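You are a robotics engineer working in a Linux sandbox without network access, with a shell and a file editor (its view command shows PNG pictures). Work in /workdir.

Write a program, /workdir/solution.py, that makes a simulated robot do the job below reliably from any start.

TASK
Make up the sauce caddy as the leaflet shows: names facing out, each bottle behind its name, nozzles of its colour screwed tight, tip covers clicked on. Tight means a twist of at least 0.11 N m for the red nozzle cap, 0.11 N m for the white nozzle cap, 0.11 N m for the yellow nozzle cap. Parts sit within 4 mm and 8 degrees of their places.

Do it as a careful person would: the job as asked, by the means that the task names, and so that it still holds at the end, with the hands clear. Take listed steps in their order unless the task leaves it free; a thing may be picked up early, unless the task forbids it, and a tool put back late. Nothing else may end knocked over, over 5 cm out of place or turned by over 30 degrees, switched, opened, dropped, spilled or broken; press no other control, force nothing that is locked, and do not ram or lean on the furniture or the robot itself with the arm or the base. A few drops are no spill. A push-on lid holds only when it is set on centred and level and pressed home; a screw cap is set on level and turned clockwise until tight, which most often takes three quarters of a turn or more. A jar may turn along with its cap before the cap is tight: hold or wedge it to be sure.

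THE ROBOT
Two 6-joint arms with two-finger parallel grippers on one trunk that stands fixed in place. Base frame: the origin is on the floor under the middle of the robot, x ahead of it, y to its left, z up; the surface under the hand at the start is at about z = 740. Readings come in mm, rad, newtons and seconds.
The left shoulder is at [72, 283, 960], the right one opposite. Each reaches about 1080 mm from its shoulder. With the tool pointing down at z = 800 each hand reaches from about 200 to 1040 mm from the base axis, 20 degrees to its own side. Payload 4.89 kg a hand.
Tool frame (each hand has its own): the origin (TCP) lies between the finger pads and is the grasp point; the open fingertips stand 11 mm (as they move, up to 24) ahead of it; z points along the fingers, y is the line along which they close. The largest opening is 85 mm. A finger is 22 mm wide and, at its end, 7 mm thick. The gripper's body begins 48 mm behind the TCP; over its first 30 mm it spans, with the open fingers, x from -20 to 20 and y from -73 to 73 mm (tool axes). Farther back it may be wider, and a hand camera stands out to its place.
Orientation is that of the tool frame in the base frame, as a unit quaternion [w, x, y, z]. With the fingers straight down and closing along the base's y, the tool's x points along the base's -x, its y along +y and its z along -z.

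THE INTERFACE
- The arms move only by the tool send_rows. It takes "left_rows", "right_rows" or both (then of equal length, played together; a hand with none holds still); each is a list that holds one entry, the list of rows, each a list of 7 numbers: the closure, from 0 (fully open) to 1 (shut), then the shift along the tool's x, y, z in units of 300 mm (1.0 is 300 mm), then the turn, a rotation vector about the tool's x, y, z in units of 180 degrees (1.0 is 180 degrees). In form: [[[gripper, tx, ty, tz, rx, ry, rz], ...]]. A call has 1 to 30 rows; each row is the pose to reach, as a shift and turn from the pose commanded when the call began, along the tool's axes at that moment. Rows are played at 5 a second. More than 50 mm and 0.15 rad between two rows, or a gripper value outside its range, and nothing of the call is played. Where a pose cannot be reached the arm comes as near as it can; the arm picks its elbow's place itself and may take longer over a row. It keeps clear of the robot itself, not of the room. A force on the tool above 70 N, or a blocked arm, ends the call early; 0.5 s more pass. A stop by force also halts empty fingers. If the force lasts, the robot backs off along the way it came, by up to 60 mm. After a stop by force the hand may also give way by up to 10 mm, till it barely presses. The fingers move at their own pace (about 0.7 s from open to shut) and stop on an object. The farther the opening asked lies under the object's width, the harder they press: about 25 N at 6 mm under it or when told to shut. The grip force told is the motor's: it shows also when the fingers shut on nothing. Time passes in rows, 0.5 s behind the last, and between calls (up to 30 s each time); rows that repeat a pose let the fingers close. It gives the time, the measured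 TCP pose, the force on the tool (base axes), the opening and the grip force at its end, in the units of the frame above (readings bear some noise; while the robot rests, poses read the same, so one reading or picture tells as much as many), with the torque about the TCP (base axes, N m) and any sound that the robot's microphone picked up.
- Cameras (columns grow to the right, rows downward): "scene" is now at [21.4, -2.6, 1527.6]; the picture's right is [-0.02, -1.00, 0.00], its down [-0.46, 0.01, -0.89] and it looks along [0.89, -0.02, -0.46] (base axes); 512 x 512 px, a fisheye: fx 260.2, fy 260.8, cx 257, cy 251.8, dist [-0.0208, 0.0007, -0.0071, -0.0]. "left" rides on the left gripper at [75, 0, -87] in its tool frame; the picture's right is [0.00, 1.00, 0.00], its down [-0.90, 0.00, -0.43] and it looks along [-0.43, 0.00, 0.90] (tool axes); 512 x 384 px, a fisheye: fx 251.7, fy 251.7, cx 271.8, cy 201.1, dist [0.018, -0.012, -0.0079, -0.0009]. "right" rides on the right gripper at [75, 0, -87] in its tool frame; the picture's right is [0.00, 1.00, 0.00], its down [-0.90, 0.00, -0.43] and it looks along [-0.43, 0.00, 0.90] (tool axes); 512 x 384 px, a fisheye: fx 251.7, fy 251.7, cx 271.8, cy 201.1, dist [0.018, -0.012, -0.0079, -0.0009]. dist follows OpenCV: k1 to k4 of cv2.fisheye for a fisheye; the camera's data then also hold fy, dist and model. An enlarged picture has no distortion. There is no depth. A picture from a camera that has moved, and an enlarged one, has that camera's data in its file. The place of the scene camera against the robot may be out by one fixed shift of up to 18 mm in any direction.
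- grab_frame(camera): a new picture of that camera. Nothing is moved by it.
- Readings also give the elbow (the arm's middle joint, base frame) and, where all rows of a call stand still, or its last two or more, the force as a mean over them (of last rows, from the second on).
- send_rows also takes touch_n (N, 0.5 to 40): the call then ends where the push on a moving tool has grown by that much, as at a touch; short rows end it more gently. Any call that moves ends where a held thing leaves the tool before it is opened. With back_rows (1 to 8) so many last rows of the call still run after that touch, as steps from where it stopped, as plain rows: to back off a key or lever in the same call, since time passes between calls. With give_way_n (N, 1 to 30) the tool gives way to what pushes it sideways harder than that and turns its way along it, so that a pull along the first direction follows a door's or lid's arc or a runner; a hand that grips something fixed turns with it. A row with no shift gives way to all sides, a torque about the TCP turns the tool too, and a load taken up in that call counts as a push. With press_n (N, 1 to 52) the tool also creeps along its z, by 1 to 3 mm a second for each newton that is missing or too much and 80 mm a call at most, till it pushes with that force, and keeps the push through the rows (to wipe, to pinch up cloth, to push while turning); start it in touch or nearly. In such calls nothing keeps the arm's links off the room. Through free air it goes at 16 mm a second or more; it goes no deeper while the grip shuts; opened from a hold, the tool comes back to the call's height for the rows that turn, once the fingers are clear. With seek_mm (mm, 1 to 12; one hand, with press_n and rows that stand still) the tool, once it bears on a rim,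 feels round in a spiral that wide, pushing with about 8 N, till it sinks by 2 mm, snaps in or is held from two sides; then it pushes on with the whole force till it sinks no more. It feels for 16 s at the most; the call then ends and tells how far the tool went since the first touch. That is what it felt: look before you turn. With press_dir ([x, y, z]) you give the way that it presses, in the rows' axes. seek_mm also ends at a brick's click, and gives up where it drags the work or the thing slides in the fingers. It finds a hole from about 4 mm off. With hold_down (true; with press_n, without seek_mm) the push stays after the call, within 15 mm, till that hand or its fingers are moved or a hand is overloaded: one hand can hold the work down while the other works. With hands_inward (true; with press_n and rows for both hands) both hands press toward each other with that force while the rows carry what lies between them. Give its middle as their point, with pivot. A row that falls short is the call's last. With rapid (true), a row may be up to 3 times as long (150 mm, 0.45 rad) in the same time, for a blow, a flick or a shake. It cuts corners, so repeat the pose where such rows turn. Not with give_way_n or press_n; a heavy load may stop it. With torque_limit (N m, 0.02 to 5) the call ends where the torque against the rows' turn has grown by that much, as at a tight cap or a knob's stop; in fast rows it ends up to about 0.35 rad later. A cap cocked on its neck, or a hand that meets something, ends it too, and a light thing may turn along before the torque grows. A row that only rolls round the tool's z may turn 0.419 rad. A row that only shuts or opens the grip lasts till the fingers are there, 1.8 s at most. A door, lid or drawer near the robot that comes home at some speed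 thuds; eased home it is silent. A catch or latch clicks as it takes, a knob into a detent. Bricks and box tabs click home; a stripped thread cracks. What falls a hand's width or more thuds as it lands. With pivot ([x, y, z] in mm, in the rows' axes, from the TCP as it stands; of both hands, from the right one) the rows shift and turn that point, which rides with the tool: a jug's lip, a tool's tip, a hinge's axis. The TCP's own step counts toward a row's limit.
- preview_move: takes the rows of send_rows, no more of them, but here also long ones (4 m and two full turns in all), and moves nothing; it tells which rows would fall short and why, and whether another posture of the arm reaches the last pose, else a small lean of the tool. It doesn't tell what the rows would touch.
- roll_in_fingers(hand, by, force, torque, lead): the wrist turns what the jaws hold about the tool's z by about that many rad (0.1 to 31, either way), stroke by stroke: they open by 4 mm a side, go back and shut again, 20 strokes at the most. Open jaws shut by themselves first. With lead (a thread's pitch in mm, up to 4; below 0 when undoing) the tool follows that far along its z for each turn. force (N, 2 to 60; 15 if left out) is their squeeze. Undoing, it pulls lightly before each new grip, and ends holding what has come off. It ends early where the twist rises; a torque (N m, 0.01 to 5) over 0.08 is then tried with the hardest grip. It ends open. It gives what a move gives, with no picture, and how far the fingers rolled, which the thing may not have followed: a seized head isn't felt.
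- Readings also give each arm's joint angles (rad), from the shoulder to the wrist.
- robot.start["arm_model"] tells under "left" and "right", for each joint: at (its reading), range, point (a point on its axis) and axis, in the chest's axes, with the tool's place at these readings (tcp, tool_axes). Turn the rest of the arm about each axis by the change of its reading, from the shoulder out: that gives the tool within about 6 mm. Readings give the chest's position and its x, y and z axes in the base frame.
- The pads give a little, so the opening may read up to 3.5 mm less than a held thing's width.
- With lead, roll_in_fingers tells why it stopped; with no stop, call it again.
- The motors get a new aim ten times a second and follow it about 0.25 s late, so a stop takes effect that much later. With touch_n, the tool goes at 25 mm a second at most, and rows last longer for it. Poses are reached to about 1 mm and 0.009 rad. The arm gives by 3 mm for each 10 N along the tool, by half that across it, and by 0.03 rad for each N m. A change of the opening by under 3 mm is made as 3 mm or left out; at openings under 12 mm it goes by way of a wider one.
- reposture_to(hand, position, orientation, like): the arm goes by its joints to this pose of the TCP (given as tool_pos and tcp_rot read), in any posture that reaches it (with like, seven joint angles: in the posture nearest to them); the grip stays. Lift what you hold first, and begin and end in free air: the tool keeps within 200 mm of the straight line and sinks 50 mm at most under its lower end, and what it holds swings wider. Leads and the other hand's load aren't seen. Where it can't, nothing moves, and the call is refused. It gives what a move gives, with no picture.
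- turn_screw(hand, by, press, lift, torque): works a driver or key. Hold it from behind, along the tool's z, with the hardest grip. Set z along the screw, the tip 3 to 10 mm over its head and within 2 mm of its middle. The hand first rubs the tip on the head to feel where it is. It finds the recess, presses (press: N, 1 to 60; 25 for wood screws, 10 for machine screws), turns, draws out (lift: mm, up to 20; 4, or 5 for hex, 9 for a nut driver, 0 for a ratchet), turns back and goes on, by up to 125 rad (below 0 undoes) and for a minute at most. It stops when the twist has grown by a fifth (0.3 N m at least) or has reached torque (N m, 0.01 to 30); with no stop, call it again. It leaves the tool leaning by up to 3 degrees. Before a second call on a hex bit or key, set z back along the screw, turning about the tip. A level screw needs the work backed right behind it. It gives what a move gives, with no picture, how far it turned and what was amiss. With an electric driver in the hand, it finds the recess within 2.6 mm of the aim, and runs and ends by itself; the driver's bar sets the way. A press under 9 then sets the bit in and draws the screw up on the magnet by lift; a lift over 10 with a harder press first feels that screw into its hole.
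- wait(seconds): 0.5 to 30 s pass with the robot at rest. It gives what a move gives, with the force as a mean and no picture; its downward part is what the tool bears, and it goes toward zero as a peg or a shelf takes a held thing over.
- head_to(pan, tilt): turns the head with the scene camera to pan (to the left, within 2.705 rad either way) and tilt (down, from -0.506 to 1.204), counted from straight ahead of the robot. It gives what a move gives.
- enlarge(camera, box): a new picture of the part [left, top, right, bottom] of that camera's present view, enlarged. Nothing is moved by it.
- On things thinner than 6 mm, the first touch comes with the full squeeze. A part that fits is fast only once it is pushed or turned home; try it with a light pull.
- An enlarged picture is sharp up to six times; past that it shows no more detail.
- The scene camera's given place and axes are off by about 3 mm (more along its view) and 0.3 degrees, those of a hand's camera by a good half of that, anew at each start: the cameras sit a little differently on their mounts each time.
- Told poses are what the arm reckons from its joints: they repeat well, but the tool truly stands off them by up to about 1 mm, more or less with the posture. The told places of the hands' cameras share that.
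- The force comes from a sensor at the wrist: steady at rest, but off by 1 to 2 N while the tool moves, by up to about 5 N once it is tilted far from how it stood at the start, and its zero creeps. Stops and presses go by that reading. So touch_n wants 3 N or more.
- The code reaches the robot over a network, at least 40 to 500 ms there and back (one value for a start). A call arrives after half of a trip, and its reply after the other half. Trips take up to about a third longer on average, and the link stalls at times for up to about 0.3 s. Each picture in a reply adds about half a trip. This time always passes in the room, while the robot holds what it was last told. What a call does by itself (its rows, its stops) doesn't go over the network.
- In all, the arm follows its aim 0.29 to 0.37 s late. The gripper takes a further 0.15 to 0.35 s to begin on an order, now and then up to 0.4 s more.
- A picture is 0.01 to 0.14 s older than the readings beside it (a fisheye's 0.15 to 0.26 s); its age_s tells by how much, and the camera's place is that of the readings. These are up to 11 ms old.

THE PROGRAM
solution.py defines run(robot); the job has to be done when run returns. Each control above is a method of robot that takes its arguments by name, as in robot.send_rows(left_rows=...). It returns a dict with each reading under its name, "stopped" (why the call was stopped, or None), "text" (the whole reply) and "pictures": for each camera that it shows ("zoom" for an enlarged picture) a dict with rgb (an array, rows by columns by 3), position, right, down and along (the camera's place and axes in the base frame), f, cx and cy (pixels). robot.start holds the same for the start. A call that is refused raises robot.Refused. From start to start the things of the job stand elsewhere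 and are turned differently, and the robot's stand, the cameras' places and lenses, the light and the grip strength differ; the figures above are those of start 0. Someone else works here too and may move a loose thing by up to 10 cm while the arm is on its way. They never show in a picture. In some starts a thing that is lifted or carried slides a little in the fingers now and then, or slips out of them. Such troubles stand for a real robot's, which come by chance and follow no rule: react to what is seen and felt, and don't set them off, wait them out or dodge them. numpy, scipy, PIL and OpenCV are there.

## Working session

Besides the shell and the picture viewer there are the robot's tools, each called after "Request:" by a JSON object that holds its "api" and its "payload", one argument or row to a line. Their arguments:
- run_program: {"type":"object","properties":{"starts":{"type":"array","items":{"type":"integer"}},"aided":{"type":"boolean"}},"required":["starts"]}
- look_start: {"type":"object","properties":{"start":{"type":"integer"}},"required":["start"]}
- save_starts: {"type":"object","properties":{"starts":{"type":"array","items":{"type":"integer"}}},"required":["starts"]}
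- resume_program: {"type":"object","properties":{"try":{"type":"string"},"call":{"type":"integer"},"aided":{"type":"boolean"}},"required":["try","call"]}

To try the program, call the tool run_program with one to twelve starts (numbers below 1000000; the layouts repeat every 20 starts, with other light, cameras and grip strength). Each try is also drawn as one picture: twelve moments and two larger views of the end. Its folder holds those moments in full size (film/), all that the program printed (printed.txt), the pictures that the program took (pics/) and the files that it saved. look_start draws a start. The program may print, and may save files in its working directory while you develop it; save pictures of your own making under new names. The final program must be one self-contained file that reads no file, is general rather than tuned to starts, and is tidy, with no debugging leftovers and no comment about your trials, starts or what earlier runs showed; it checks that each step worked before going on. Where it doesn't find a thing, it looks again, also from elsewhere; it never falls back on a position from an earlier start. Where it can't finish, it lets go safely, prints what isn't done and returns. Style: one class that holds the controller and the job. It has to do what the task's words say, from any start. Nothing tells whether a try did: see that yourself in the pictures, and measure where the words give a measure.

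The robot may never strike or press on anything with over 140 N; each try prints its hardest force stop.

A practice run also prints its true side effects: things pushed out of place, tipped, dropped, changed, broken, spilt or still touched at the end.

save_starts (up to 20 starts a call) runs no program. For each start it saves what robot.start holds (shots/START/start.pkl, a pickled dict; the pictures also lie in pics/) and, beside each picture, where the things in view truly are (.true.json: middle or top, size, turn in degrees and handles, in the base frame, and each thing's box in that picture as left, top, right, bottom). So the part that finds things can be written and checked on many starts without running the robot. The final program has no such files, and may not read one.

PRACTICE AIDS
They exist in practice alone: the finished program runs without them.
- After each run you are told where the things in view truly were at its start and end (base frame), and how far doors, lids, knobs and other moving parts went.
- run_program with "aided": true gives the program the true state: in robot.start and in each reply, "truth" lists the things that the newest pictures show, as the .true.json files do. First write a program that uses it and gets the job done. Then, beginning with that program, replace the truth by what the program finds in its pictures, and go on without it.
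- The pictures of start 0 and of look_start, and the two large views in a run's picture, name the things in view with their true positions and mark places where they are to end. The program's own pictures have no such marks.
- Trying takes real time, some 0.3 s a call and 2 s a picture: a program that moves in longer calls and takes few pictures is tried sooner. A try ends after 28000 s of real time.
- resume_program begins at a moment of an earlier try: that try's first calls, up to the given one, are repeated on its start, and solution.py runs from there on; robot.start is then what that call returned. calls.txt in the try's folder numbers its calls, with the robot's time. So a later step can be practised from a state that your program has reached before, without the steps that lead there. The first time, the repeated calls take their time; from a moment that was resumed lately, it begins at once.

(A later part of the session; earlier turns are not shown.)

```bash
cd /workdir; ls; cat mkd.sh; wc -l src/*.py
```

```text
__pycache__
dev
mk.sh
mkd.sh
mont.py
pics
runs
shots
solution.py
src
start0
summ.py
v
#!/bin/bash
# debug build: mkd.sh [extra python lines]
cat src/[a-g]_*.py dev/dbg.py > solution.py; echo "$1" >> solution.py; python -m py_compile solution.py
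   99 src/a_geom.py
   50 src/b_shapes.py
  170 src/c_vision.py
  122 src/d_find.py
  172 src/e_reach.py
  494 src/f_job.py
  232 src/g_steps.py
 1339 total
```

```bash
cd /workdir; cat src/a_geom.py src/b_shapes.py src/c_vision.py
```

```text
"""Make up the sauce caddy: name strip, bottles, nozzle caps, tip covers, in the leaflet's order.

Lengths are in mm and angles in degrees unless a name says otherwise. A pose is a 4 x 4 matrix.
"""
import itertools
from collections import namedtuple

import cv2
import numpy as np
from scipy.sparse import csr_matrix
from scipy.sparse.csgraph import dijkstra
from scipy.spatial import ConvexHull
from scipy.spatial.distance import cdist
from scipy.spatial.transform import Rotation

HANDS = ("right", "left")
COLOURS = ("red", "white", "yellow")
TABLE = 740.0
UP = np.array([0.0, 0.0, 1.0])


# ------------------------------------------------------------------ poses

def pose_at(xyz=(0, 0, 0), yaw=0.0, pitch=0.0):
    cy, sy = np.cos(np.radians(yaw)), np.sin(np.radians(yaw))
    cp, sp = np.cos(np.radians(pitch)), np.sin(np.radians(pitch))
    return np.array([[cy * cp, -sy, cy * sp, xyz[0]], [sy * cp, cy, sy * sp, xyz[1]],
                     [-sp, 0, cp, xyz[2]], [0, 0, 0, 1.0]])


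def tool_at(xyz, yaw=0.0, tilt=0.0):
    """Fingers down and closing level. Tilt swings the fingertips toward the heading yaw; the camera is behind."""
    return pose_at(xyz, yaw, 180.0 - tilt)


def yaw_of(pose):
    return np.degrees(np.arctan2(-pose[0, 1], pose[1, 1]))


def tilt_of(tool):
    ahead = pose_at(yaw=yaw_of(tool))[:3, 0]
    return np.degrees(np.arctan2(tool[:3, 2] @ ahead, -tool[2, 2]))


def lean_of(pose):
    return np.degrees(np.arccos(np.clip(pose[2, 2], -1, 1)))


def wrap(angle):
    return (angle + 180.0) % 360.0 - 180.0


def apply(pose, points):
    return np.asarray(points, float) @ pose[:3, :3].T + pose[:3, 3]


def shifted(pose, by):
    return pose_at(by) @ pose


def nudge(step):
    """Pose of a shift and a rotation vector (rad)."""
    pose = pose_at(step[:3])
    pose[:3, :3] = Rotation.from_rotvec(step[3:]).as_matrix()
    return pose


def step_of(pose):
    return np.r_[pose[:3, 3], Rotation.from_matrix(pose[:3, :3]).as_rotvec()]


inv = np.linalg.inv
norm = np.linalg.norm


# ------------------------------------------------------------------ shapes of the parts
# A shape has convex "solids" (point clouds) and further "edges" (rows of point and tangent).

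def ring(radius, z, count=36, x=0.0):
    angle = np.arange(count) * 2 * np.pi / count
    return np.c_[x + radius * np.cos(angle), radius * np.sin(angle), np.full(count, float(z))]


def lathe(*profile):
    return np.vstack([ring(radius, z) for z, radius in profile])


def lattice(xs, ys, zs):
    return np.array(list(itertools.product(xs, ys, zs)), float)


def line(start, end, count):
    start, end = np.array(start, float), np.array(end, float)
    return np.c_[np.linspace(start, end, count), np.tile((end - start) / norm(end - start), (count, 1))]


def circle(radius, z, count=36, x=0.0):
    return np.c_[ring(radius, z, count, x), np.cross(UP, ring(1.0, 0, count))]


CADDY_HEIGHT, LEDGE_HEIGHT, CLIP_HEIGHT = 49.0, 10.0, 40.0
HOLE_PITCH, HOLE_RADIUS, HOLE_FLOOR = 72.0, 25.65, 9.0
STRIP_HEIGHT, STRIP_ON_REST, LABEL_PITCH = 55.0, 8.0, 67.3
BOTTLE_HEIGHT, CAP_HEIGHT, COVER_HEIGHT, COVER_RADIUS = 142.0, 47.0, 19.0, 7.1


def rims(holes):
    return np.vstack([circle(HOLE_RADIUS, CADDY_HEIGHT, x=HOLE_PITCH * k) for k in holes])


# The caddy, the strip, its rest and the leaflet: x runs left to right as seen from the front, y to the back.
CADDY = {"solids": [lattice((-114.8, 114.8), (-39.9, 39.9), (0, CADDY_HEIGHT)),
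                    lattice((-114.8, 114.8), (-49.5, 0), (0, LEDGE_HEIGHT)),
                    lattice((-113.5, -97), (-49.3, -40), (LEDGE_HEIGHT, CLIP_HEIGHT)),
                    lattice((97, 113.5), (-49.3, -40), (LEDGE_HEIGHT, CLIP_HEIGHT))],
         "edges": rims((-1, 0, 1))}
STRIP = {"solids": [lattice((-104, 104), (-2, 2), (0, STRIP_HEIGHT))],
         "edges": np.vstack([line((x, -1.3, STRIP_HEIGHT), (x, 1.3, STRIP_HEIGHT), 8) for x in (-104, 104)])}
REST = {"solids": [lattice((-65, 65), (-25, 25), (0, 8)), lattice((-65, 65), (-12, 12), (8, 26))]}
LEAFLET = {"solids": [np.vstack([lattice((-210, 210), (0, 193), (0,)), lattice((-210, 210), (96,), (265,))])]}
LEAFLET_FOOT = {"solids": [], "edges": np.vstack([
    line((190, 0, 0), (-190, 0, 0), 24), line((-210, 3, 8), (-210, 25, 69), 12), line((210, 25, 69), (210, 3, 8), 12)])}
LABELS = {"solids": [lattice((x - 28.3, x + 28.3), (-2,), (11.5, 45.3)) for x in (-LABEL_PITCH, 0, LABEL_PITCH)]}
BOTTLE = {"solids": [lathe((0, 22), (3, 25), (116, 25), (128, 16.9)), lathe((128, 16.9), (141, 16.9), (BOTTLE_HEIGHT, 16))]}
CAP = {"solids": [lathe((0, 20.8), (16.2, 20.8), (17, 20)), lathe((17, 8), (35, 4)),
                  lathe((35, 4), (45.5, 4), (CAP_HEIGHT, 2.6))]}
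COVER = {"solids": [lathe((0, 6.5), (0.5, COVER_RADIUS), (16, COVER_RADIUS), (COVER_HEIGHT, 4.8))]}
SHAPES = {"caddy": CADDY, "strip": STRIP, "rest": REST, "leaflet": LEAFLET, "bottle": BOTTLE, "cap": CAP, "cover": COVER}
OPEN_PADS = {"solids": [], "edges": np.vstack([
    part for s in (-1, 1) for part in (
        line((-11, s * 42.6, -22), (-11, s * 42.6, 4), 24), line((-6, s * 42.6, 11.1), (6, s * 42.6, 11.1), 14),
        line((11, s * 49.1, -1), (11, s * 49.1, 5), 8), line((9.4, s * 44, 9.5), (9.4, s * 48, 9.5), 8))])}


def tip_ahead(opening):
    """How far the fingertips stand ahead of the TCP: they swing forward as they close."""
    return 11.1 + 57.2 * (np.cos(np.arcsin((opening / 2 - 5.1) / 57.2)) - np.cos(np.arcsin(37.5 / 57.2))) * 0.945


def finger_solids(opening):
    inner, tip = opening / 2, tip_ahead(opening)
    solids = [lattice((-20, 20), (-38, 38), (-48, -70))]
    for s in (-1, 1):
        solids.append(lattice((-11, 11), (s * inner, s * (inner + 7)), (tip, tip - 38)))
        solids.append(np.vstack([lattice((-8, 8), (s * (inner + 7), s * (inner + 13)), (tip - 17,)),
                                 lattice((-19, 19), (s * (inner + 1), s * (inner + 27)), (tip - 45,)),
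                                 lattice((-19, 19), (s * 10, s * 70), (-68,))]))
    return solids


# ------------------------------------------------------------------ pictures
# A view is a picture without distortion: "camera" (pose: right, down, along), f, centre and rgb.

def make_view(picture, camera):
    rgb = cv2.GaussianBlur(picture["rgb"].astype(np.float32), (0, 0), 0.9)
    total = rgb.sum(2) + 30.0
    tones = np.dstack([0.3 * np.log(total), (rgb[..., 0] - rgb[..., 1]) / total * 1.5,
                       (rgb[..., 1] - rgb[..., 2]) / total * 1.5])
    return {"camera": camera, "f": picture["f"], "centre": np.array([picture["cx"], picture["cy"]]),
            "rgb": rgb, "tones": tones.astype(np.float32)}


def camera_of(picture):
    camera = pose_at(picture["position"])
    camera[:3, :3] = Rotation.from_matrix(np.c_[picture["right"], picture["down"], picture["along"]]).as_matrix()
    return camera


def project(view, points):
    local = (np.asarray(points, float) - view["camera"][:3, 3]) @ view["camera"][:3, :3]
    return view["centre"] + view["f"] * local[..., :2] / np.maximum(local[..., 2:], 1.0)


def sample(image, pixels):
    pixels = np.asarray(pixels, np.float32)
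    return cv2.remap(image, pixels[..., 0], pixels[..., 1], cv2.INTER_LINEAR)


def hull(pixels):
    """Indices of the corners of the convex outline, and the outward normal of each side."""
    corners = cv2.convexHull(pixels.astype(np.float32), returnPoints=False)[:, 0]
    sides = np.roll(pixels[corners], -1, 0) - pixels[corners]
    return corners, np.c_[sides[:, 1], -sides[:, 0]] / (norm(sides, axis=1, keepdims=True) + 1e-9)


def outside_by(pixels, cloud):
    corners, normals = hull(cloud)
    return (pixels @ normals.T - (cloud[corners] * normals).sum(1)).max(1)


def contour(view, shape, pose, blockers=()):
    """Points of the shape's visible edges (in its own frame), their pixels and normals, and the visible share."""
    clouds = [project(view, apply(pose, solid)) for solid in shape["solids"]]
    spacing = max(2.5, np.ptp(np.vstack(clouds), axis=0).sum() / 80) if clouds else 0
    points, normals = [], []
    for solid, cloud in zip(shape["solids"], clouds):
        corners, outward = hull(cloud)
        loop = np.r_[corners, corners[0]]
        run = np.r_[0, np.cumsum(norm(np.diff(cloud[loop], axis=0), axis=1))]
        at = np.arange(spacing / 2, run[-1], spacing)
        found = np.c_[tuple(np.interp(at, run, solid[loop, k]) for k in range(3))]
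        pixels = project(view, apply(pose, found))
        free = np.ones(len(at), bool)
        for other in clouds:
            if other is not cloud:
                free &= outside_by(pixels, other) > 1.0
        points.append(found[free])
        normals.append(outward[np.searchsorted(run, at) - 1][free])
    if "edges" in shape:
        start, tangent = shape["edges"][:, :3], shape["edges"][:, 3:]
        along = project(view, apply(pose, start + 0.2 * tangent)) - project(view, apply(pose, start))
        points.append(start)
        normals.append(np.c_[along[:, 1], -along[:, 0]] / (norm(along, axis=1, keepdims=True) + 1e-9))
    points, normals = np.vstack(points), np.vstack(normals)
    world, eye = apply(pose, points), view["camera"][:3, 3]
    pixels = project(view, world)
    seen = ((pixels > 4) & (pixels < np.array(view["rgb"].shape[1::-1]) - 5)).all(1)
    for blocker in blockers:
        if ((blocker - eye) @ view["camera"][:3, 2]).min() > 5:
            behind = norm(world - eye, axis=1) > norm(blocker - eye, axis=1).min()
            seen &= ~behind | (outside_by(pixels, project(view, blocker)) > 3)
    return points[seen], pixels[seen], normals[seen], seen.sum() / max(1, len(seen))


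def edge_offsets(view, pixels, normals, reach):
    """How far along each normal the clearest edge lies, and whether there is one."""
    steps = np.arange(-reach - 1.5, reach + 1.6, 0.5)
    profile = sample(view["tones"], pixels[:, None] + normals[:, None] * steps[:, None])
    slope, steps = norm(profile[:, 4:] - profile[:, :-4], axis=2), steps[2:-2]
    before, middle, after = slope[:, :-2], slope[:, 1:-1], slope[:, 2:]
    peaks = middle * (middle >= before) * (middle >= after) * (1 - 0.5 * (steps[1:-1] / reach) ** 2)
    pick = np.arange(len(pixels)), peaks.argmax(1)
    bend = np.minimum(before[pick] - 2 * middle[pick] + after[pick], -1e-9)
    return steps[1:-1][pick[1]] + 0.25 * (before[pick] - after[pick]) / bend, peaks[pick] > 0.014


def best_shift(view, pixels, normals, reach):
    """Shift in the picture, within reach, that lays the contour best on edges, and the share of it that then does."""
    if "slopes" not in view:
        small = cv2.pyrDown(view["tones"])
        across, down = (cv2.Sobel(small, cv2.CV_32F, *order) / 4 for order in ((1, 0), (0, 1)))
        slopes = [norm(across * np.cos(a) + down * np.sin(a), axis=2) for a in np.arange(8) * np.pi / 8]
        view["slopes"] = [cv2.dilate((s * s / (s * s + 0.04 ** 2)).astype(np.float32), np.ones((3, 3))) + 0.3 * np.minimum(s, 0.3)
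                          for s in slopes]
    half = int(reach / 2) + 1
    padded = [np.pad(s, half + 1) for s in view["slopes"]]
    bins = np.round(np.arctan2(normals[:, 1], normals[:, 0]) * 8 / np.pi).astype(int) % 8
    score = sum(padded[b][v + 1:v + 2 * half + 2, u + 1:u + 2 * half + 2]
                for b, (u, v) in zip(bins, np.round(pixels / 2).astype(int))) / len(pixels)
    row, column = np.unravel_index(score.argmax(), score.shape)
    return 2.0 * np.array([column - half, row - half]), score.max()


def pixel_rates(view, pose, points, freedoms):
    """Pixel motion of the points for a unit of each freedom (rows of shift and turn in the shape's frame)."""
    here = project(view, apply(pose, points))
    return np.stack([(project(view, apply(pose @ nudge(f * 1e-3), points)) - here) * 1e3 for f in freedoms], -1)


def align(view, shape, pose, freedoms, search, blockers=()):
    """Slide the shape by up to search mm to where its contour matches; the first two freedoms do the sliding."""
    score = 0.0
    for reach in (search, search / 3):
        points, pixels, normals, _ = contour(view, shape, pose, blockers)
        if len(points) < 12:
            return pose, 0.0
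        scale = view["f"] / norm(apply(pose, points.mean(0)) - view["camera"][:3, 3])
        shift, score = best_shift(view, pixels, normals, min(200, reach * scale))
        rates = pixel_rates(view, pose, points, freedoms[:2]).mean(0)
        pose = pose @ nudge(np.linalg.lstsq(rates, shift, rcond=0.05)[0] @ freedoms[:2])
    return pose, score


def refine(views, shape, pose, freedoms, blockers=(), reaches=(9, 6, 4, 3, 2.5, 2.5)):
    """Fit the pose to the edges in the views. Each freedom is scaled to how far it is expected to go.

    Reaches count in pixels, or in quarters of a millimetre where those are larger.
    Returns the pose and the share of the visible contour that lies on an edge.
    """
    moved, match = np.zeros(len(freedoms)), 0.0
    for reach in reaches:
        rates, offsets, clear = [], [], []
        for view in views:
            points, pixels, normals, _ = contour(view, shape, pose, blockers)
            if len(points) >= 12:
                unit = max(1.0, 0.25 * view["f"] / norm(apply(pose, points.mean(0)) - view["camera"][:3, 3]))
                offset, found = edge_offsets(view, pixels, normals, reach * unit)
                rates.append(np.einsum("nk,nkf->nf", normals, pixel_rates(view, pose, points, freedoms)) / unit)
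                offsets.append(offset / unit)
                clear.append(found)
        if not rates:
            return pose, 0.0
        rates, offsets, clear = np.vstack(rates), np.concatenate(offsets), np.concatenate(clear)
        step = np.zeros(len(freedoms))
        for width in np.linspace(reach, max(0.7, reach / 4), 5):
            weighted = rates.T * clear / (1 + ((offsets - rates @ step) / width) ** 2) ** 2
            step = np.linalg.solve(weighted @ rates + np.eye(len(step)), weighted @ offsets - moved)
        pose, moved = pose @ nudge(step @ freedoms), moved + step
        match = np.mean(clear & (np.abs(offsets - rates @ step) < 1.5))
    return pose, match


def freedoms_of(pose, shifts=(), turns=(), about=None):
    """Freedoms of a shape at pose from shifts (mm) and turns (degrees, about a point) given in the base frame."""
    back = pose[:3, :3].T
    pivot = np.zeros(3) if about is None else apply(inv(pose), about)
    turns = [back @ np.radians(turn) for turn in turns]
    return np.array([np.r_[back @ shift, 0, 0, 0] for shift in shifts] + [np.r_[np.cross(pivot, t), t] for t in turns])


def calibrate(picture, mount):
    """The hand camera's true pose in the tool frame, from the outline of the open finger pads."""
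    view = make_view(picture, mount)
    turns = np.degrees(0.003) * mount[:3, :3].T
    freedoms = freedoms_of(np.eye(4), 2.5 * mount[:3, :3].T, turns, mount[:3, 3])
    starts = [align(view, OPEN_PADS, pose_at(depth * mount[:3, 2]), freedoms, 9) for depth in (-6, -3, 0, 3, 6)]
    pose, match = max((refine([view], OPEN_PADS, start, freedoms) for start, _ in starts), key=lambda fit: fit[1])
    return inv(pose) @ mount, match
```

```bash
cd /workdir; cat src/d_find.py src/e_reach.py
```

```text
# ------------------------------------------------------------------ finding things by their colour

def join_views(views):
    """One wide view from neighbouring views of one camera."""
    camera = pose_at(views[0]["camera"][:3, 3])
    camera[:3, :3] = Rotation.from_matrix([view["camera"][:3, :3] for view in views]).mean().as_matrix()
    wide = {"camera": camera, "f": views[0]["f"], "centre": np.array([600.0, 290.0])}
    rays = cast(wide, np.dstack(np.meshgrid(np.arange(1200.0), np.arange(580.0))))
    for key in ("rgb", "tones"):
        wide[key] = np.zeros((580, 1200, 3), np.float32)
    for view in views:
        pixels = project(view, camera[:3, 3] + 1000 * rays)
        inside = ((pixels > 0) & (pixels < np.array(view["rgb"].shape[1::-1]) - 1)).all(2)
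        for key in ("rgb", "tones"):
            wide[key][inside] = sample(view[key], pixels)[inside]
    return wide


def cast(view, pixels):
    local = (np.asarray(pixels, float) - view["centre"]) / view["f"]
    return local @ view["camera"][:3, :2].T + view["camera"][:3, 2]


def land(view, pixels, height):
    """Where the rays through the pixels reach a height."""
    rays, eye = cast(view, pixels), view["camera"][:3, 3]
    return eye + rays * (height - eye[2]) / np.minimum(rays[..., 2:], -1e-3)


def on_worktop(points):
    ahead, aside = points[..., 0], np.abs(points[..., 1])
    return (ahead > 330) & (ahead < 1200) & (aside < np.minimum(680, ahead + 120))


def silhouette(view, solids, grow=0):
    mask = np.zeros(view["rgb"].shape[:2], np.uint8)
    for solid in solids:
        if ((solid - view["camera"][:3, 3]) @ view["camera"][:3, 2]).min() > 5:
            pixels = project(view, solid)
            corners = np.round(pixels[hull(pixels)[0]]).astype(np.int32)
            cv2.fillConvexPoly(mask, corners, 1)
            if grow:
                cv2.polylines(mask, [corners], True, 1, 2 * grow)
    return mask > 0


def tints(view):
    """A mask for each colour, judged against the grey of the worktop."""
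    if "tints" not in view:
        rgb = view["rgb"]
        rows, columns = np.mgrid[:rgb.shape[0]:4, :rgb.shape[1]:4]
        spots, few = land(view, np.dstack([columns, rows]), TABLE), rgb[::4, ::4]
        grey = on_worktop(spots) & (few.min(2) > 0.6 * few.max(2)) & (few.mean(2) > 40)
        grey &= (spots[..., 0] > 550) & (spots[..., 0] < 1050) | (view["camera"][0, 3] > 200)
        rgb = (rgb + 1) / (np.median(few[grey], 0) if grey.any() else 100.0)
        hues = {"red": (0.36, 0.33), "yellow": (0.82, 0.25), "wood": (0.78, 0.56), "grey": (1.0, 0.95)}
        nearest = np.argmin([norm(rgb[..., 1:] / rgb[..., :1] - hue, axis=2) for hue in hues.values()], 0)
        masks, light = {name: nearest == k for k, name in enumerate(hues)}, rgb.mean(2)
        masks["white"] = masks["grey"] * np.clip((light - 1.15) / 0.2, 0, 1)
        masks["dark"] = np.clip((0.85 - rgb.max(2)) / 0.25, 0, 1)
        masks["grey"] = masks["grey"] * (1 - masks["white"] - masks["dark"])
        view["tints"] = masks
    return view["tints"]


def spot(view, shape, stances, inside, outside, region):
    """The pose on the worktop, and its score, where evidence lies best just inside and outside the contour.

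    The stances are the poses that the shape may have at the origin; region tells where to try them.
    """
    corners, best = np.vstack(shape["solids"] or [shape["edges"][:, :3]]), (0.0, None)
    middle = (corners.min(0) + corners.max(0)) / 2
    height = TABLE + apply(stances[0], middle)[2]
    reach = int(view["f"] / 16)
    pad = 2 * reach
    inner, outer = np.pad(inside, pad), np.pad(outside, pad)

    def attempt(stance, place):
        pose = shifted(stance, place - apply(stance, middle))
        _, pixels, normals, seen = contour(view, shape, pose)
        if seen < 0.4:
            return 0.0, None
        margin = 0.6 + 1.6 * view["f"] / norm(place - view["camera"][:3, 3])
        depths = np.resize([margin, 2.5 * margin], (len(pixels), 1))
        score = sum(image[v - reach:v + reach + 1, u - reach:u + reach + 1]
                    for image, side in ((inner, -depths), (outer, margin))
                    for u, v in np.round(pixels + side * normals + pad).astype(int))
        row, column = np.unravel_index(cv2.GaussianBlur(score, (0, 0), 1).argmax(), score.shape)
        return score[row, column] / len(pixels), land(view, project(view, place) + (column - reach, row - reach), height)

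    pixels = np.argwhere(inside > 0.4)[:, ::-1]
    pixels = pixels[region(land(view, pixels, height))]
    cells, counts = np.unique(pixels // int(1.5 * reach), axis=0, return_counts=True)
    tried = [(*attempt(stance, place), k) for cell in cells[counts > 8]
             for place in [land(view, pixels[(pixels // int(1.5 * reach) == cell).all(1)].mean(0), height)]
             for k, stance in enumerate(stances)]
    for score, place, k in sorted(tried, key=lambda attempted: -attempted[0])[:8]:
        if score > 0:
            score, place = attempt(stances[k], place)
        if score > best[0] and region(place):
            best = score, shifted(stances[k], place - apply(stances[k], middle))
    return best[1], best[0]


def detect(view, name, hidden=(), region=on_worktop):
    """Pose and score of the named thing in the view. Pixels of the hidden solids are no evidence."""
    colour, _, kind = name.rpartition(" ")
    masks, free = tints(view), ~silhouette(view, hidden, 3)
    own = sum(masks[tint] for tint in {"caddy": ["wood"], "leaflet": ["white"], "strip": COLOURS}.get(kind, [colour]))
    inside, outside = own - 0.5 * masks["grey"], -1.5 * own
    shape, stances = {"solids": SHAPES[kind]["solids"]}, [np.eye(4)]
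    if kind == "leaflet":
        shape, stances = LEAFLET_FOOT, [pose_at(yaw=yaw) for yaw in range(-126, -53, 4)]
    elif kind == "strip":
        shape, stances = LABELS, [pose_at((0, 0, STRIP_ON_REST), yaw) for yaw in range(-150, -29, 5)]
        inside, outside = 0.5 * (own - masks["dark"] - masks["grey"]), 1.2 * masks["dark"] - 0.6
    elif kind == "caddy":
        stances = [pose_at(yaw=yaw) for yaw in range(0, 360, 4)]
    elif kind == "cover":
        stances += [pose_at((0, 0, COVER_RADIUS), yaw, 90) for yaw in range(0, 180, 20)]
    return spot(view, shape, stances, np.float32(inside * free), np.float32(outside * free), region)

# ------------------------------------------------------------------ reach and clearance
# Hands and loads are sets of balls (rows of x, y, z, radius). A stance is x, y, z, yaw, tilt of a tool.

FAR = 40.0


def shoulder_of(hand):
    return np.array([60.0, 420.0 if hand == "left" else -420.0, 960.0])


def posture(hand, tools):
    """For each tool pose: the strain of the arm (infinite out of reach) and the balls of wrist and forearm."""
    shoulder, along, closing = shoulder_of(hand), tools[:, :3, 2], tools[:, :3, 1]
    side = np.sign(shoulder[1])
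    wrist = tools[:, :3, 3] - 242 * along
    away = wrist - shoulder
    swing = np.arctan2(away[:, 1], away[:, 0]) + side * np.arcsin(134 / np.maximum(norm(away[:, :2], axis=1), 135))
    outward = np.c_[np.cos(swing), np.sin(swing), 0 * swing]
    lateral = np.cross(UP, outward)
    link = np.cross(along, lateral)
    link /= norm(link, axis=1, keepdims=True) + 1e-9
    roll = np.degrees(np.arctan2((closing * link).sum(1), (closing * np.cross(link, along)).sum(1)))
    fold = np.degrees(np.arcsin(np.clip(side * (along * lateral).sum(1), -1, 1)))
    knuckle = wrist - 100 * link
    fore = knuckle + 134 * side * lateral
    span = norm(fore - shoulder, axis=1)
    used = np.abs(np.c_[roll / 167, (span - 525) / 280, (fold + 7) / 62])
    strain = np.where(used.max(1) < 1, 0.3 * used[:, 0] + (used ** 8).sum(1), np.inf)
    rise = np.arcsin((fore - shoulder)[:, 2] / span) + np.arccos(np.clip((span ** 2 + 26800) / (850 * span), -1, 1))
    elbow = shoulder + 425 * (outward * np.cos(rise)[:, None] + UP * np.sin(rise)[:, None])
    centres = np.stack([wrist, knuckle] + [fore + share * (elbow - fore) for share in (0, 0.2, 0.4, 0.6)], 1)
    return strain, np.dstack([centres, np.broadcast_to([60, 80, 72, 60, 60, 60], centres.shape[:2])])


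def hand_balls(opening):
    inner, tip, wide = opening / 2, tip_ahead(opening), 42 + opening / 8
    balls = [(0, 0, -95, 42), (0, 0, -130, 42), (0, 0, -165, 44), (0, 0, -200, 48), (75, 0, -103, 31), (-42, 0, -98, 29),
             (-42, 0, -125, 29), (0, 0, -66, 22)]
    for s in (-1, 1):
        balls += [(x, s * (inner + 3.5), tip - z, 3.5) for x in (-7.5, 7.5) for z in (3.5, 11)]
        balls += [(x, s * (inner + 7), tip - z, 7) for x in (-4.5, 4.5) for z in (20, 30)]
        balls += [(x, s * (inner + 14), tip - 45, 13) for x in (-6, 6)]
        balls += [(0, s * (inner / 2 + wide / 2), tip - 64, 20), (0, s * wide, -70, 21)]
    return np.array(balls)


def load_balls(shape, pose):
    corners = np.vstack(shape["solids"])
    points = lattice(*[np.linspace(low, high, int((high - low) / 28) + 2) for low, high in zip(corners.min(0), corners.max(0))])
    return np.c_[apply(pose, points), np.zeros(len(points))]


def carried(tools, balls):
    centres = balls[:, :3] @ tools[:, :3, :3].transpose(0, 2, 1) + tools[:, None, :3, 3]
    return np.dstack([centres, np.broadcast_to(balls[:, 3], centres.shape[:2])])


def least_gap(balls, low, high, distance):
    """For each set of balls the gap, up to FAR, to something in the box from low to high."""
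    flat = balls.reshape(-1, 4)
    near = np.flatnonzero(flat[:, 2] - flat[:, 3] < high[2] + FAR)
    for k in (0, 1):
        near = near[np.abs(flat[near, k] - (low[k] + high[k]) / 2) - flat[near, 3] < (high[k] - low[k]) / 2 + FAR]
    gaps = np.full(len(balls), FAR)
    np.minimum.at(gaps, near // balls.shape[1], distance(flat[near, :3]) - flat[near, 3])
    return gaps


def gap_to(balls, shape, pose):
    if "planes" not in shape:
        shape["planes"] = [np.unique(ConvexHull(solid).equations.round(3), axis=0) for solid in shape["solids"]]

    def distance(points):
        local, distances = apply(inv(pose), points), []
        for solid, planes in zip(shape["solids"], shape["planes"]):
            boxed = norm(np.maximum(0, np.maximum(solid.min(0) - local, local - solid.max(0))), axis=1)
            flat = (local @ planes[:, :3].T + planes[:, 3]).max(1)
            distances.append(np.where(flat > 0, np.maximum(flat, boxed), flat))
        return np.min(distances, 0)

    corners = apply(pose, np.vstack(shape["solids"]))
    return least_gap(balls, corners.min(0), corners.max(0), distance)


def gap_between(balls, others):
    centres, radii = others[:, :3], others[:, 3:]
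    return least_gap(balls, (centres - radii).min(0), (centres + radii).max(0),
                     lambda points: (cdist(centres, points) - radii).min(0))


def stance_of(hand, tool):
    """The tool's stance, with the yaw unwrapped the way that the wrist can roll."""
    away = tool[:2, 3] - 242 * tool[:2, 2] - shoulder_of(hand)[:2]
    facing = np.degrees(np.arctan2(away[1], away[0]) + np.sign(shoulder_of(hand)[1]) * 134 / norm(away))
    return np.r_[tool[:3, 3], facing + wrap(yaw_of(tool) - facing), tilt_of(tool)]


def tools_of(stances):
    stances = np.reshape(stances, (-1, 5))
    tools = np.tile(np.eye(4), (len(stances), 1, 1))
    tools[:, :3, :3] = Rotation.from_euler("ZY", stances[:, 3:] * (1, -1) + (0, 180), degrees=True).as_matrix()
    tools[:, :3, 3] = stances[:, :3]
    return tools


def eased(rows):
    """Shares of a move of that many full rows, starting and ending gently."""
    speeds = np.minimum(np.minimum(*[np.arange(1, int(rows) + 4)[::way] for way in (1, -1)]) / 3, 1)
    return np.cumsum(speeds) / speeds.sum() if rows > 0.4 else np.ones(1)


def effort_of(changes, pace):
    """How many rows the changes of stance take."""
    return np.maximum(norm(changes[..., :3], axis=-1) / pace, norm(changes[..., 3:], axis=-1) / 7)


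def paced(way, pace):
    """The tool poses along a way through stances, call by call."""
    run = np.r_[0, np.cumsum(effort_of(np.diff(way, axis=0), pace))]
    calls = int(run[-1] / 20) + 1
    for call in range(calls):
        at = (call + eased(run[-1] / calls)) * run[-1] / calls
        yield tools_of(np.transpose([np.interp(at, run, column) for column in np.transpose(way)]))


def stances_round(start, end, turning):
    """A grid of stances round the straight way: along it, aside and in height; and where its ends are in the grid.

    Turning gives the yaw and tilt as shares of the way, each with its values.
    """
    shares, angles = turning
    level = (end - start)[:2] if norm((end - start)[:2]) > 1 else np.array([1.0, 0.0])
    count = int(max(norm(level) / 30, norm(np.diff(angles, axis=0), axis=1).sum() / 12)) + 2
    beyond = np.array([30, 60, 90]) / norm(level)
    along = np.r_[-beyond[::-1], np.linspace(0, 1, count), 1 + beyond]
    heights = np.unique(np.r_[start[2], end[2], TABLE + np.array([55, 80, 105, 130, 160, 190, 220, 255, 295, 345, 400])])
    grid = np.zeros((len(along), 15, len(heights), 5))
    grid[..., :2] = start[:2] + along[:, None, None, None] * level
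    grid[..., :2] += np.arange(-7, 8)[:, None, None] * 30 * np.array([-level[1], level[0]]) / norm(level)
    grid[..., 2] = heights
    grid[..., 3:] = np.transpose([np.interp(along, shares, column) for column in np.transpose(angles)])[:, None, None]
    return grid, (3, 7, np.searchsorted(heights, start[2])), (count + 2, 7, np.searchsorted(heights, end[2]))


def turnings(start, end):
    """Ways to get from one yaw and tilt to the other: evenly, by way of fingers down, late, early."""
    first, last = start[3:], end[3:]
    yield (0, 1), (first, last)
    yield (0, 0.3, 0.7, 1), (first, first * (1, 0), last * (1, 0), last)
    yield (0, 0.6, 1), (first, first, last)
    yield (0, 0.4, 1), (first, last, last)


def cheapest_way(grid, tolls, first, last):
    """The stances from the first place in the grid to the last for the least toll, corners rounded; or None."""
    index, stances = np.arange(tolls.size).reshape(tolls.shape), grid.reshape(-1, 5)
    padded = np.pad(np.where(np.isfinite(tolls), index, -1), 1, constant_values=-1)
    blocks = np.lib.stride_tricks.sliding_window_view(padded, (3, 3, 3)).reshape(-1, 27)[:, 13:]
    here, there = np.repeat(blocks[:, 0], 13), blocks[:, 1:].ravel()
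    here, there = here[(here >= 0) & (there >= 0)], there[(here >= 0) & (there >= 0)]
    weights = (tolls.ravel()[here] + tolls.ravel()[there]) * (effort_of(stances[here] - stances[there], 25) + 1e-3)
    graph = csr_matrix((weights, (here, there)), (tolls.size, tolls.size))
    before = dijkstra(graph, directed=False, indices=index[last], return_predecessors=True)[1]
    path = [index[first]]
    while before[path[-1]] >= 0:
        path.append(before[path[-1]])
    if path[-1] != index[last]:
        return None
    way = stances[path]
    way[1:-1] = (way[:-2] + 2 * way[1:-1] + way[2:]) / 4
    return way
```

```bash
cd /workdir; sed -n 1,260p src/f_job.py
```

```text
# ------------------------------------------------------------------ the job

# How a kind of part is held: its width, the opening to come in with, the height of the straight way up from it,
# and the holds, each the tool's tilt and the place (x, z) of the fingertips in the part's frame, and a cost.
Grip = namedtuple("Grip", "width opening lift holds")
GRIPS = {
    "strip": Grip(4, 28, 45, [(0, -8, 42, 0), (15, -18, 45, 2), (-15, 0, 45, 2), (30, -18, 47, 4), (-30, 0, 47, 4)]),
    "bottle": Grip(50, 78, 70, [(0, 0, 85, 0), (10, 3, 85, 0.7), (20, 6, 86, 1.2), (30, 9, 87, 2)]),
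    "cap": Grip(41.5, 64, 55, [(0, 0, 2.5, 0), (12, 0, 4.5, 1), (24, 2, 6.5, 2)]),
    "cover": Grip(14, 34, 35, [(0, 0, 2.5, 0), (15, 0, 5, 1), (30, 1, 7.5, 2), (45, -2, 1.7, 0.3), (60, 0.3, 3.3, 0),
                               (75, 2.9, 8.8, 0.2), (90, 5.8, 9.5, 0.5), (-75, -2.9, 8.8, 1), (-90, -5.8, 9.5, 1)])}
Grasp = namedtuple("Grasp", "cost hand hold tool")
Load = namedtuple("Load", "name hold pose")

MOUNT = pose_at((75, 0, -87), 0, -25.5) @ pose_at(yaw=90)
PARKED = {"left": tool_at((450, 650, 1120)), "right": tool_at((450, -650, 1120))}
PARTS = [f"{colour} {kind}" for kind in ("bottle", "cap", "cover") for colour in COLOURS]
SLOT = pose_at((0, -42.5, LEDGE_HEIGHT))
CAP_SEAT, COVER_SEAT, HOLD_WAY = 128.5, 37.0, 70.0
SNUG_NM, TIGHT_NM = 0.2, 0.28
X, Y = np.eye(3)[:2]


def other_hand(hand):
    return HANDS[1 - HANDS.index(hand)]


def kind_of(name):
    return name.split()[-1]


def shape_of(name):
    return SHAPES[kind_of(name)]


def middle_of(name):
    corners = np.vstack(shape_of(name)["solids"])
    return (corners.min(0) + corners.max(0)) / 2


def pinched(name, pose):
    """How a part at that pose in the tool frame sits once the pads have squared and centred it."""
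    axis = pose[:3, 2] * (1, 0, 1)
    axis /= norm(axis)
    back = pose[1, 1] * Y if name == "strip" else np.cross(axis, pose[:3, 0])
    back /= norm(back)
    return np.r_[np.c_[np.cross(back, axis), back, axis, pose[:3, 3] * (1, 0, 1)], pose[3:]]


class Trouble(Exception):
    """A step did not work. The things named have to be found anew before it is tried again."""

    def __init__(self, why, *lost):
        super().__init__(why)
        self.lost = lost


class CaddyMaker:
    def __init__(self, robot):
        self.robot, self.state = robot, robot.start
        self.closures = dict.fromkeys(HANDS, 0.0)
        self.mounts = dict.fromkeys(HANDS, MOUNT)
        self.loads = dict.fromkeys(HANDS)
        self.poses = {}
        self.mounted = set()
        self.holes = {}
        self.seen_at = []

    # -------------------------------------------------------------- moving

    def tool(self, hand):
        w, *xyz = self.state[hand + "_tcp_rot"]
        tool = pose_at(self.state[hand + "_tool_pos"])
        tool[:3, :3] = Rotation.from_quat([*xyz, w]).as_matrix()
        return tool

    def width(self, hand):
        return self.state[hand + "_grip_width"]

    def heard(self, sound):
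        return sound in str(self.state.get("heard"))

    def send(self, hand, steps, **options):
        """Play one call of steps (shift and turn in the tool's axes); tells why it stopped, if it did."""
        rows = [[self.closures[hand], *(step[:3] / 300).tolist(), *(step[3:] / np.pi).tolist()] for step in steps]
        self.state = self.robot.send_rows(**{hand + "_rows": [rows]}, **options)
        note_reply(self, hand, options)  #D
        load = self.loads[hand]
        if load and (self.width(hand) < GRIPS[kind_of(load.name)].width * 0.6 - 1 or "left the tool" in str(self.state["stopped"])):
            self.loads[hand] = None
            held = self.tool(hand) @ load.pose
            self.poses[load.name] = pose_at((*held[:2, 3], TABLE), yaw_of(held))
            raise Trouble(f"the {load.name} slipped out of the fingers", load.name)
        return self.state["stopped"]

    def follow(self, hand, way):
        """Go through the stances in free air, more gently with a load."""
        for tools in paced(way, 22 if self.loads[hand] else 40):
            back = inv(self.tool(hand))
            if self.send(hand, [step_of(back @ tool) for tool in tools]):
                raise Trouble(f"the {hand} arm was stopped on its way: {self.state['stopped']}")
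            if norm(self.tool(hand)[:3, 3] - tools[-1][:3, 3]) > 8:
                raise Trouble(f"the {hand} arm fell short")

    def straight(self, hand, goal, pace=25.0, **options):
        step = step_of(inv(self.tool(hand)) @ goal)
        shares = eased(max(norm(step[:3]) / pace, norm(step[3:]) / 0.1))
        return self.send(hand, np.outer(np.r_[shares, 1], step), **options)

    def settle(self, hand, goal, pace=25.0):
        """Go straight to a pose nearby and trim away what the arm misses it by."""
        for _ in range(3):
            miss = step_of(inv(self.tool(hand)) @ goal)
            if norm(miss[:3]) < 0.25 and norm(miss[3:]) < 0.002:
                return
            if self.straight(hand, goal, pace) or norm(self.tool(hand)[:3, 3] - goal[:3, 3]) > 4:
                raise Trouble(f"the {hand} hand did not get to its place")

    def touch(self, hand, by, force, pace=4.0):
        """Shift the tool till it pushes with the force; tells whether it did."""
        return bool(self.straight(hand, shifted(self.tool(hand), by), max(pace, norm(by) / 25), touch_n=force))

    def rise(self, hand, height):
        if self.straight(hand, shifted(self.tool(hand), height * UP), 15.0):
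            raise Trouble(f"the {hand} hand was stopped going up")

    def set_opening(self, hand, opening):
        self.closures[hand] = float(1 - opening / 85)
        self.send(hand, np.zeros((2, 6)))

    def balls(self, hand, tools, opening, load=None):
        """Strain of the arm, and all that moves with it, at each of the tool poses."""
        riding = hand_balls(opening)
        if load:
            riding = np.vstack([riding, load_balls(shape_of(load.name), load.pose)])
        strain, arm = posture(hand, tools)
        return strain, np.concatenate([carried(tools, riding), arm], 1)

    def room(self, hand, tools, opening, load=None, but=(), others=None):
        """Strain, gap to the things (and to other balls) and height over the worktop at each of the tool poses."""
        strain, balls = self.balls(hand, tools, opening, load)
        gaps = [gap_to(balls, shape_of(name), pose) for name, pose in self.poses.items() if name not in but]
        gaps.append(np.minimum(FAR, 800 - (np.abs(balls[..., 1]) + balls[..., 3]).max(1)))
        if others is not None:
            gaps.append(gap_between(balls, others))
        return strain, np.min(gaps, 0), (balls[..., 2] - balls[..., 3]).min(1) - TABLE

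    def costs(self, hand, tools, opening, away, but=()):
        """How awkward it is to reach each of the tool poses and to go straight away from it by the given shift."""
        ways = np.stack([tools] * 4)
        ways[..., :3, 3] += np.array([0, 0.15, 0.45, 1])[:, None, None] * away
        strain, gaps, heights = self.room(hand, ways.reshape(-1, 4, 4), opening, but=but)
        costs = np.where((gaps > 0) & (heights > 0), strain + 4 * np.maximum(0, 1 - gaps / 15) ** 2, np.inf)
        return costs.reshape(4, -1).max(0)

    def travel(self, hand, goal, alone=True):
        """Go to the pose: an empty hand high over the things, a load no higher than it has to be.

        Alone, the other hand is parked first.
        """
        other = other_hand(hand)
        if alone:
            self.park(other)
        start, end = stance_of(hand, self.tool(hand)), stance_of(hand, goal)
        others = self.balls(other, self.tool(other)[None], self.width(other), self.loads[other])[1][0]
        load, opening = self.loads[hand], self.width(hand)
        if effort_of(end - start, 40) < 2:
            strain, gaps, _ = self.room(hand, tools_of(np.linspace(start, end, 7)), opening, load, others=others)
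            if gaps.min() > min(10, gaps[0], gaps[-1]) - 1:
                return self.follow(hand, [start, end])
        for turning in turnings(start, end):
            grid, first, last = stances_round(start, end, turning)
            strain, gaps, heights = (np.reshape(values, grid.shape[:3])
                                     for values in self.room(hand, tools_of(grid), opening, load, others=others))
            tolls = 1 + strain / 2 + 30 * (np.maximum(0, 1 - gaps / 28) ** 2 + np.maximum(0, 1 - heights / 28) ** 2)
            tolls += heights / 25 if load else 6 * np.maximum(0, 1 - heights / 160)
            gaps = np.minimum(gaps, heights)
            tolls[gaps < min(10, gaps[first], gaps[last]) - 1] = np.inf
            tolls[first] = 1
            way = cheapest_way(grid, tolls, first, last)
            if way is not None:
                return self.follow(hand, way)
        raise Trouble(f"the {hand} arm has no free way")

    def park(self, hand):
        if norm(self.tool(hand)[:3, 3] - PARKED[hand][:3, 3]) > 20:
            load = self.loads[hand]
            tilt = tilt_of(self.tool(hand)) if load and kind_of(load.name) == "bottle" else 0
            self.travel(hand, tool_at(PARKED[hand][:3, 3], 0, tilt), alone=False)

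    # -------------------------------------------------------------- looking

    def zoom(self, hand, point, radius):
        """An enlarged picture of the hand's camera that shows the ball of that radius round the point."""
        lens, local = self.robot.start["pictures"][hand], apply(inv(self.tool(hand) @ MOUNT), point)
        aside = norm(local[:2]) + 1e-9
        centre = np.array([lens["cx"], lens["cy"]]) + lens["f"] * np.arctan2(aside, local[2]) * local[:2] / aside
        size = np.array(lens["rgb"].shape[1::-1])
        half = np.clip(lens["f"] * np.arctan(radius / norm(local)), 42, size[1] / 2)
        centre = np.clip(centre, half, size - half)
        return self.robot.enlarge(camera=hand, box=np.r_[centre - half, centre + half].tolist())["pictures"]["zoom"]

    def look(self, hand, point, radius):
        picture = self.zoom(hand, point, radius)
        tool = camera_of(picture) @ inv(MOUNT)
        tool[:3, 3] = self.tool(hand)[:3, 3]
        note_view(self, hand, tool @ self.mounts[hand])  #D
        return make_view(picture, tool @ self.mounts[hand])

    def calibrate(self, hand):
        self.set_opening(hand, 85)
        for yaw in (0, 40, -40):
            self.travel(hand, PARKED[hand] @ pose_at(yaw=yaw), alone=False)
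            mount, match = calibrate(self.zoom(hand, self.tool(hand)[:3, 3], 59), MOUNT)
            note("calibrated", hand, mount[:3, 3], match)  #D
            if match > 0.7:
                self.mounts[hand] = mount
                return

    def overview(self):
        """The whole worktop from the head, with the arms out of the way."""
        for hand in HANDS:
            self.park(hand)
        self.state = self.robot.head_to(pan=0.0, tilt=0.82)
        lens = self.robot.start["pictures"]["scene"]
        boxes = [[lens["cx"] + left, lens["cy"] - 85, lens["cx"] + left + 179, lens["cy"] + 94] for left in (-177, -2)]
        pictures = [self.robot.enlarge(camera="scene", box=box)["pictures"]["zoom"] for box in boxes]
        return join_views([make_view(picture, camera_of(picture)) for picture in pictures])

    def solids(self, but=()):
        """All that may hide something: the things and the fingers with what they hold."""
        found = [apply(pose, solid) for name, pose in self.poses.items() if name not in but for solid in shape_of(name)["solids"]]
        for hand, load in self.loads.items():
            found += [apply(self.tool(hand), solid) for solid in finger_solids(self.width(hand))]
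            if load and load.name not in but:
                found += [apply(self.tool(hand) @ load.pose, solid) for solid in shape_of(load.name)["solids"]]
        return found

    def view_from_above(self, point, distance, radius, slant=0, but=(), sides=()):
        """Bring a hand's camera over the point, with a free line of sight and if possible to one of the sides, and look."""
        choices = []
        for hand in HANDS:
            load = self.loads[hand]
            tilts = [tilt_of(self.tool(hand))] if load else (-12, 0, 12, 24, 36)
            stances = list(itertools.product(range(-120, 121, 20), tilts))
            tools = np.array([tool_at(point, yaw, tilt) @ pose_at((-20, 0, -distance)) for yaw, tilt in stances])
            strain, gaps, heights = self.room(hand, tools, self.width(hand), load)
            eyes = (tools @ MOUNT)[:, None, :3, 3]
            sight = point + (eyes - point) * np.linspace(0.05, 0.7, 14)[:, None]
            sight = np.dstack([sight, np.zeros(sight.shape[:2])])
            clear = np.min([gap_to(sight, shape_of(name), pose) for name, pose in self.poses.items() if name not in but]
                           + [np.full(len(tools), 40)], 0)
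            costs = strain + np.abs(np.array(stances)[:, 1] - slant) / 40 + 2 * np.clip(1 - clear / 15, 0, 1)
            if len(sides):
                costs += np.maximum(0, 3 - ((eyes[:, 0] - point) @ np.transpose(sides)).max(1) / 45)
            costs += 3 * bool(load) + norm(tools[:, :3, 3] - self.tool(hand)[:3, 3], axis=1) / 1500
            choices += [(cost, hand, tool) for cost, tool, free in zip(costs, tools, (gaps > 20) & (heights > 50)) if free]
        cost, hand, tool = min(choices, key=lambda choice: choice[0], default=(np.inf, None, None))
        if np.isinf(cost):
```

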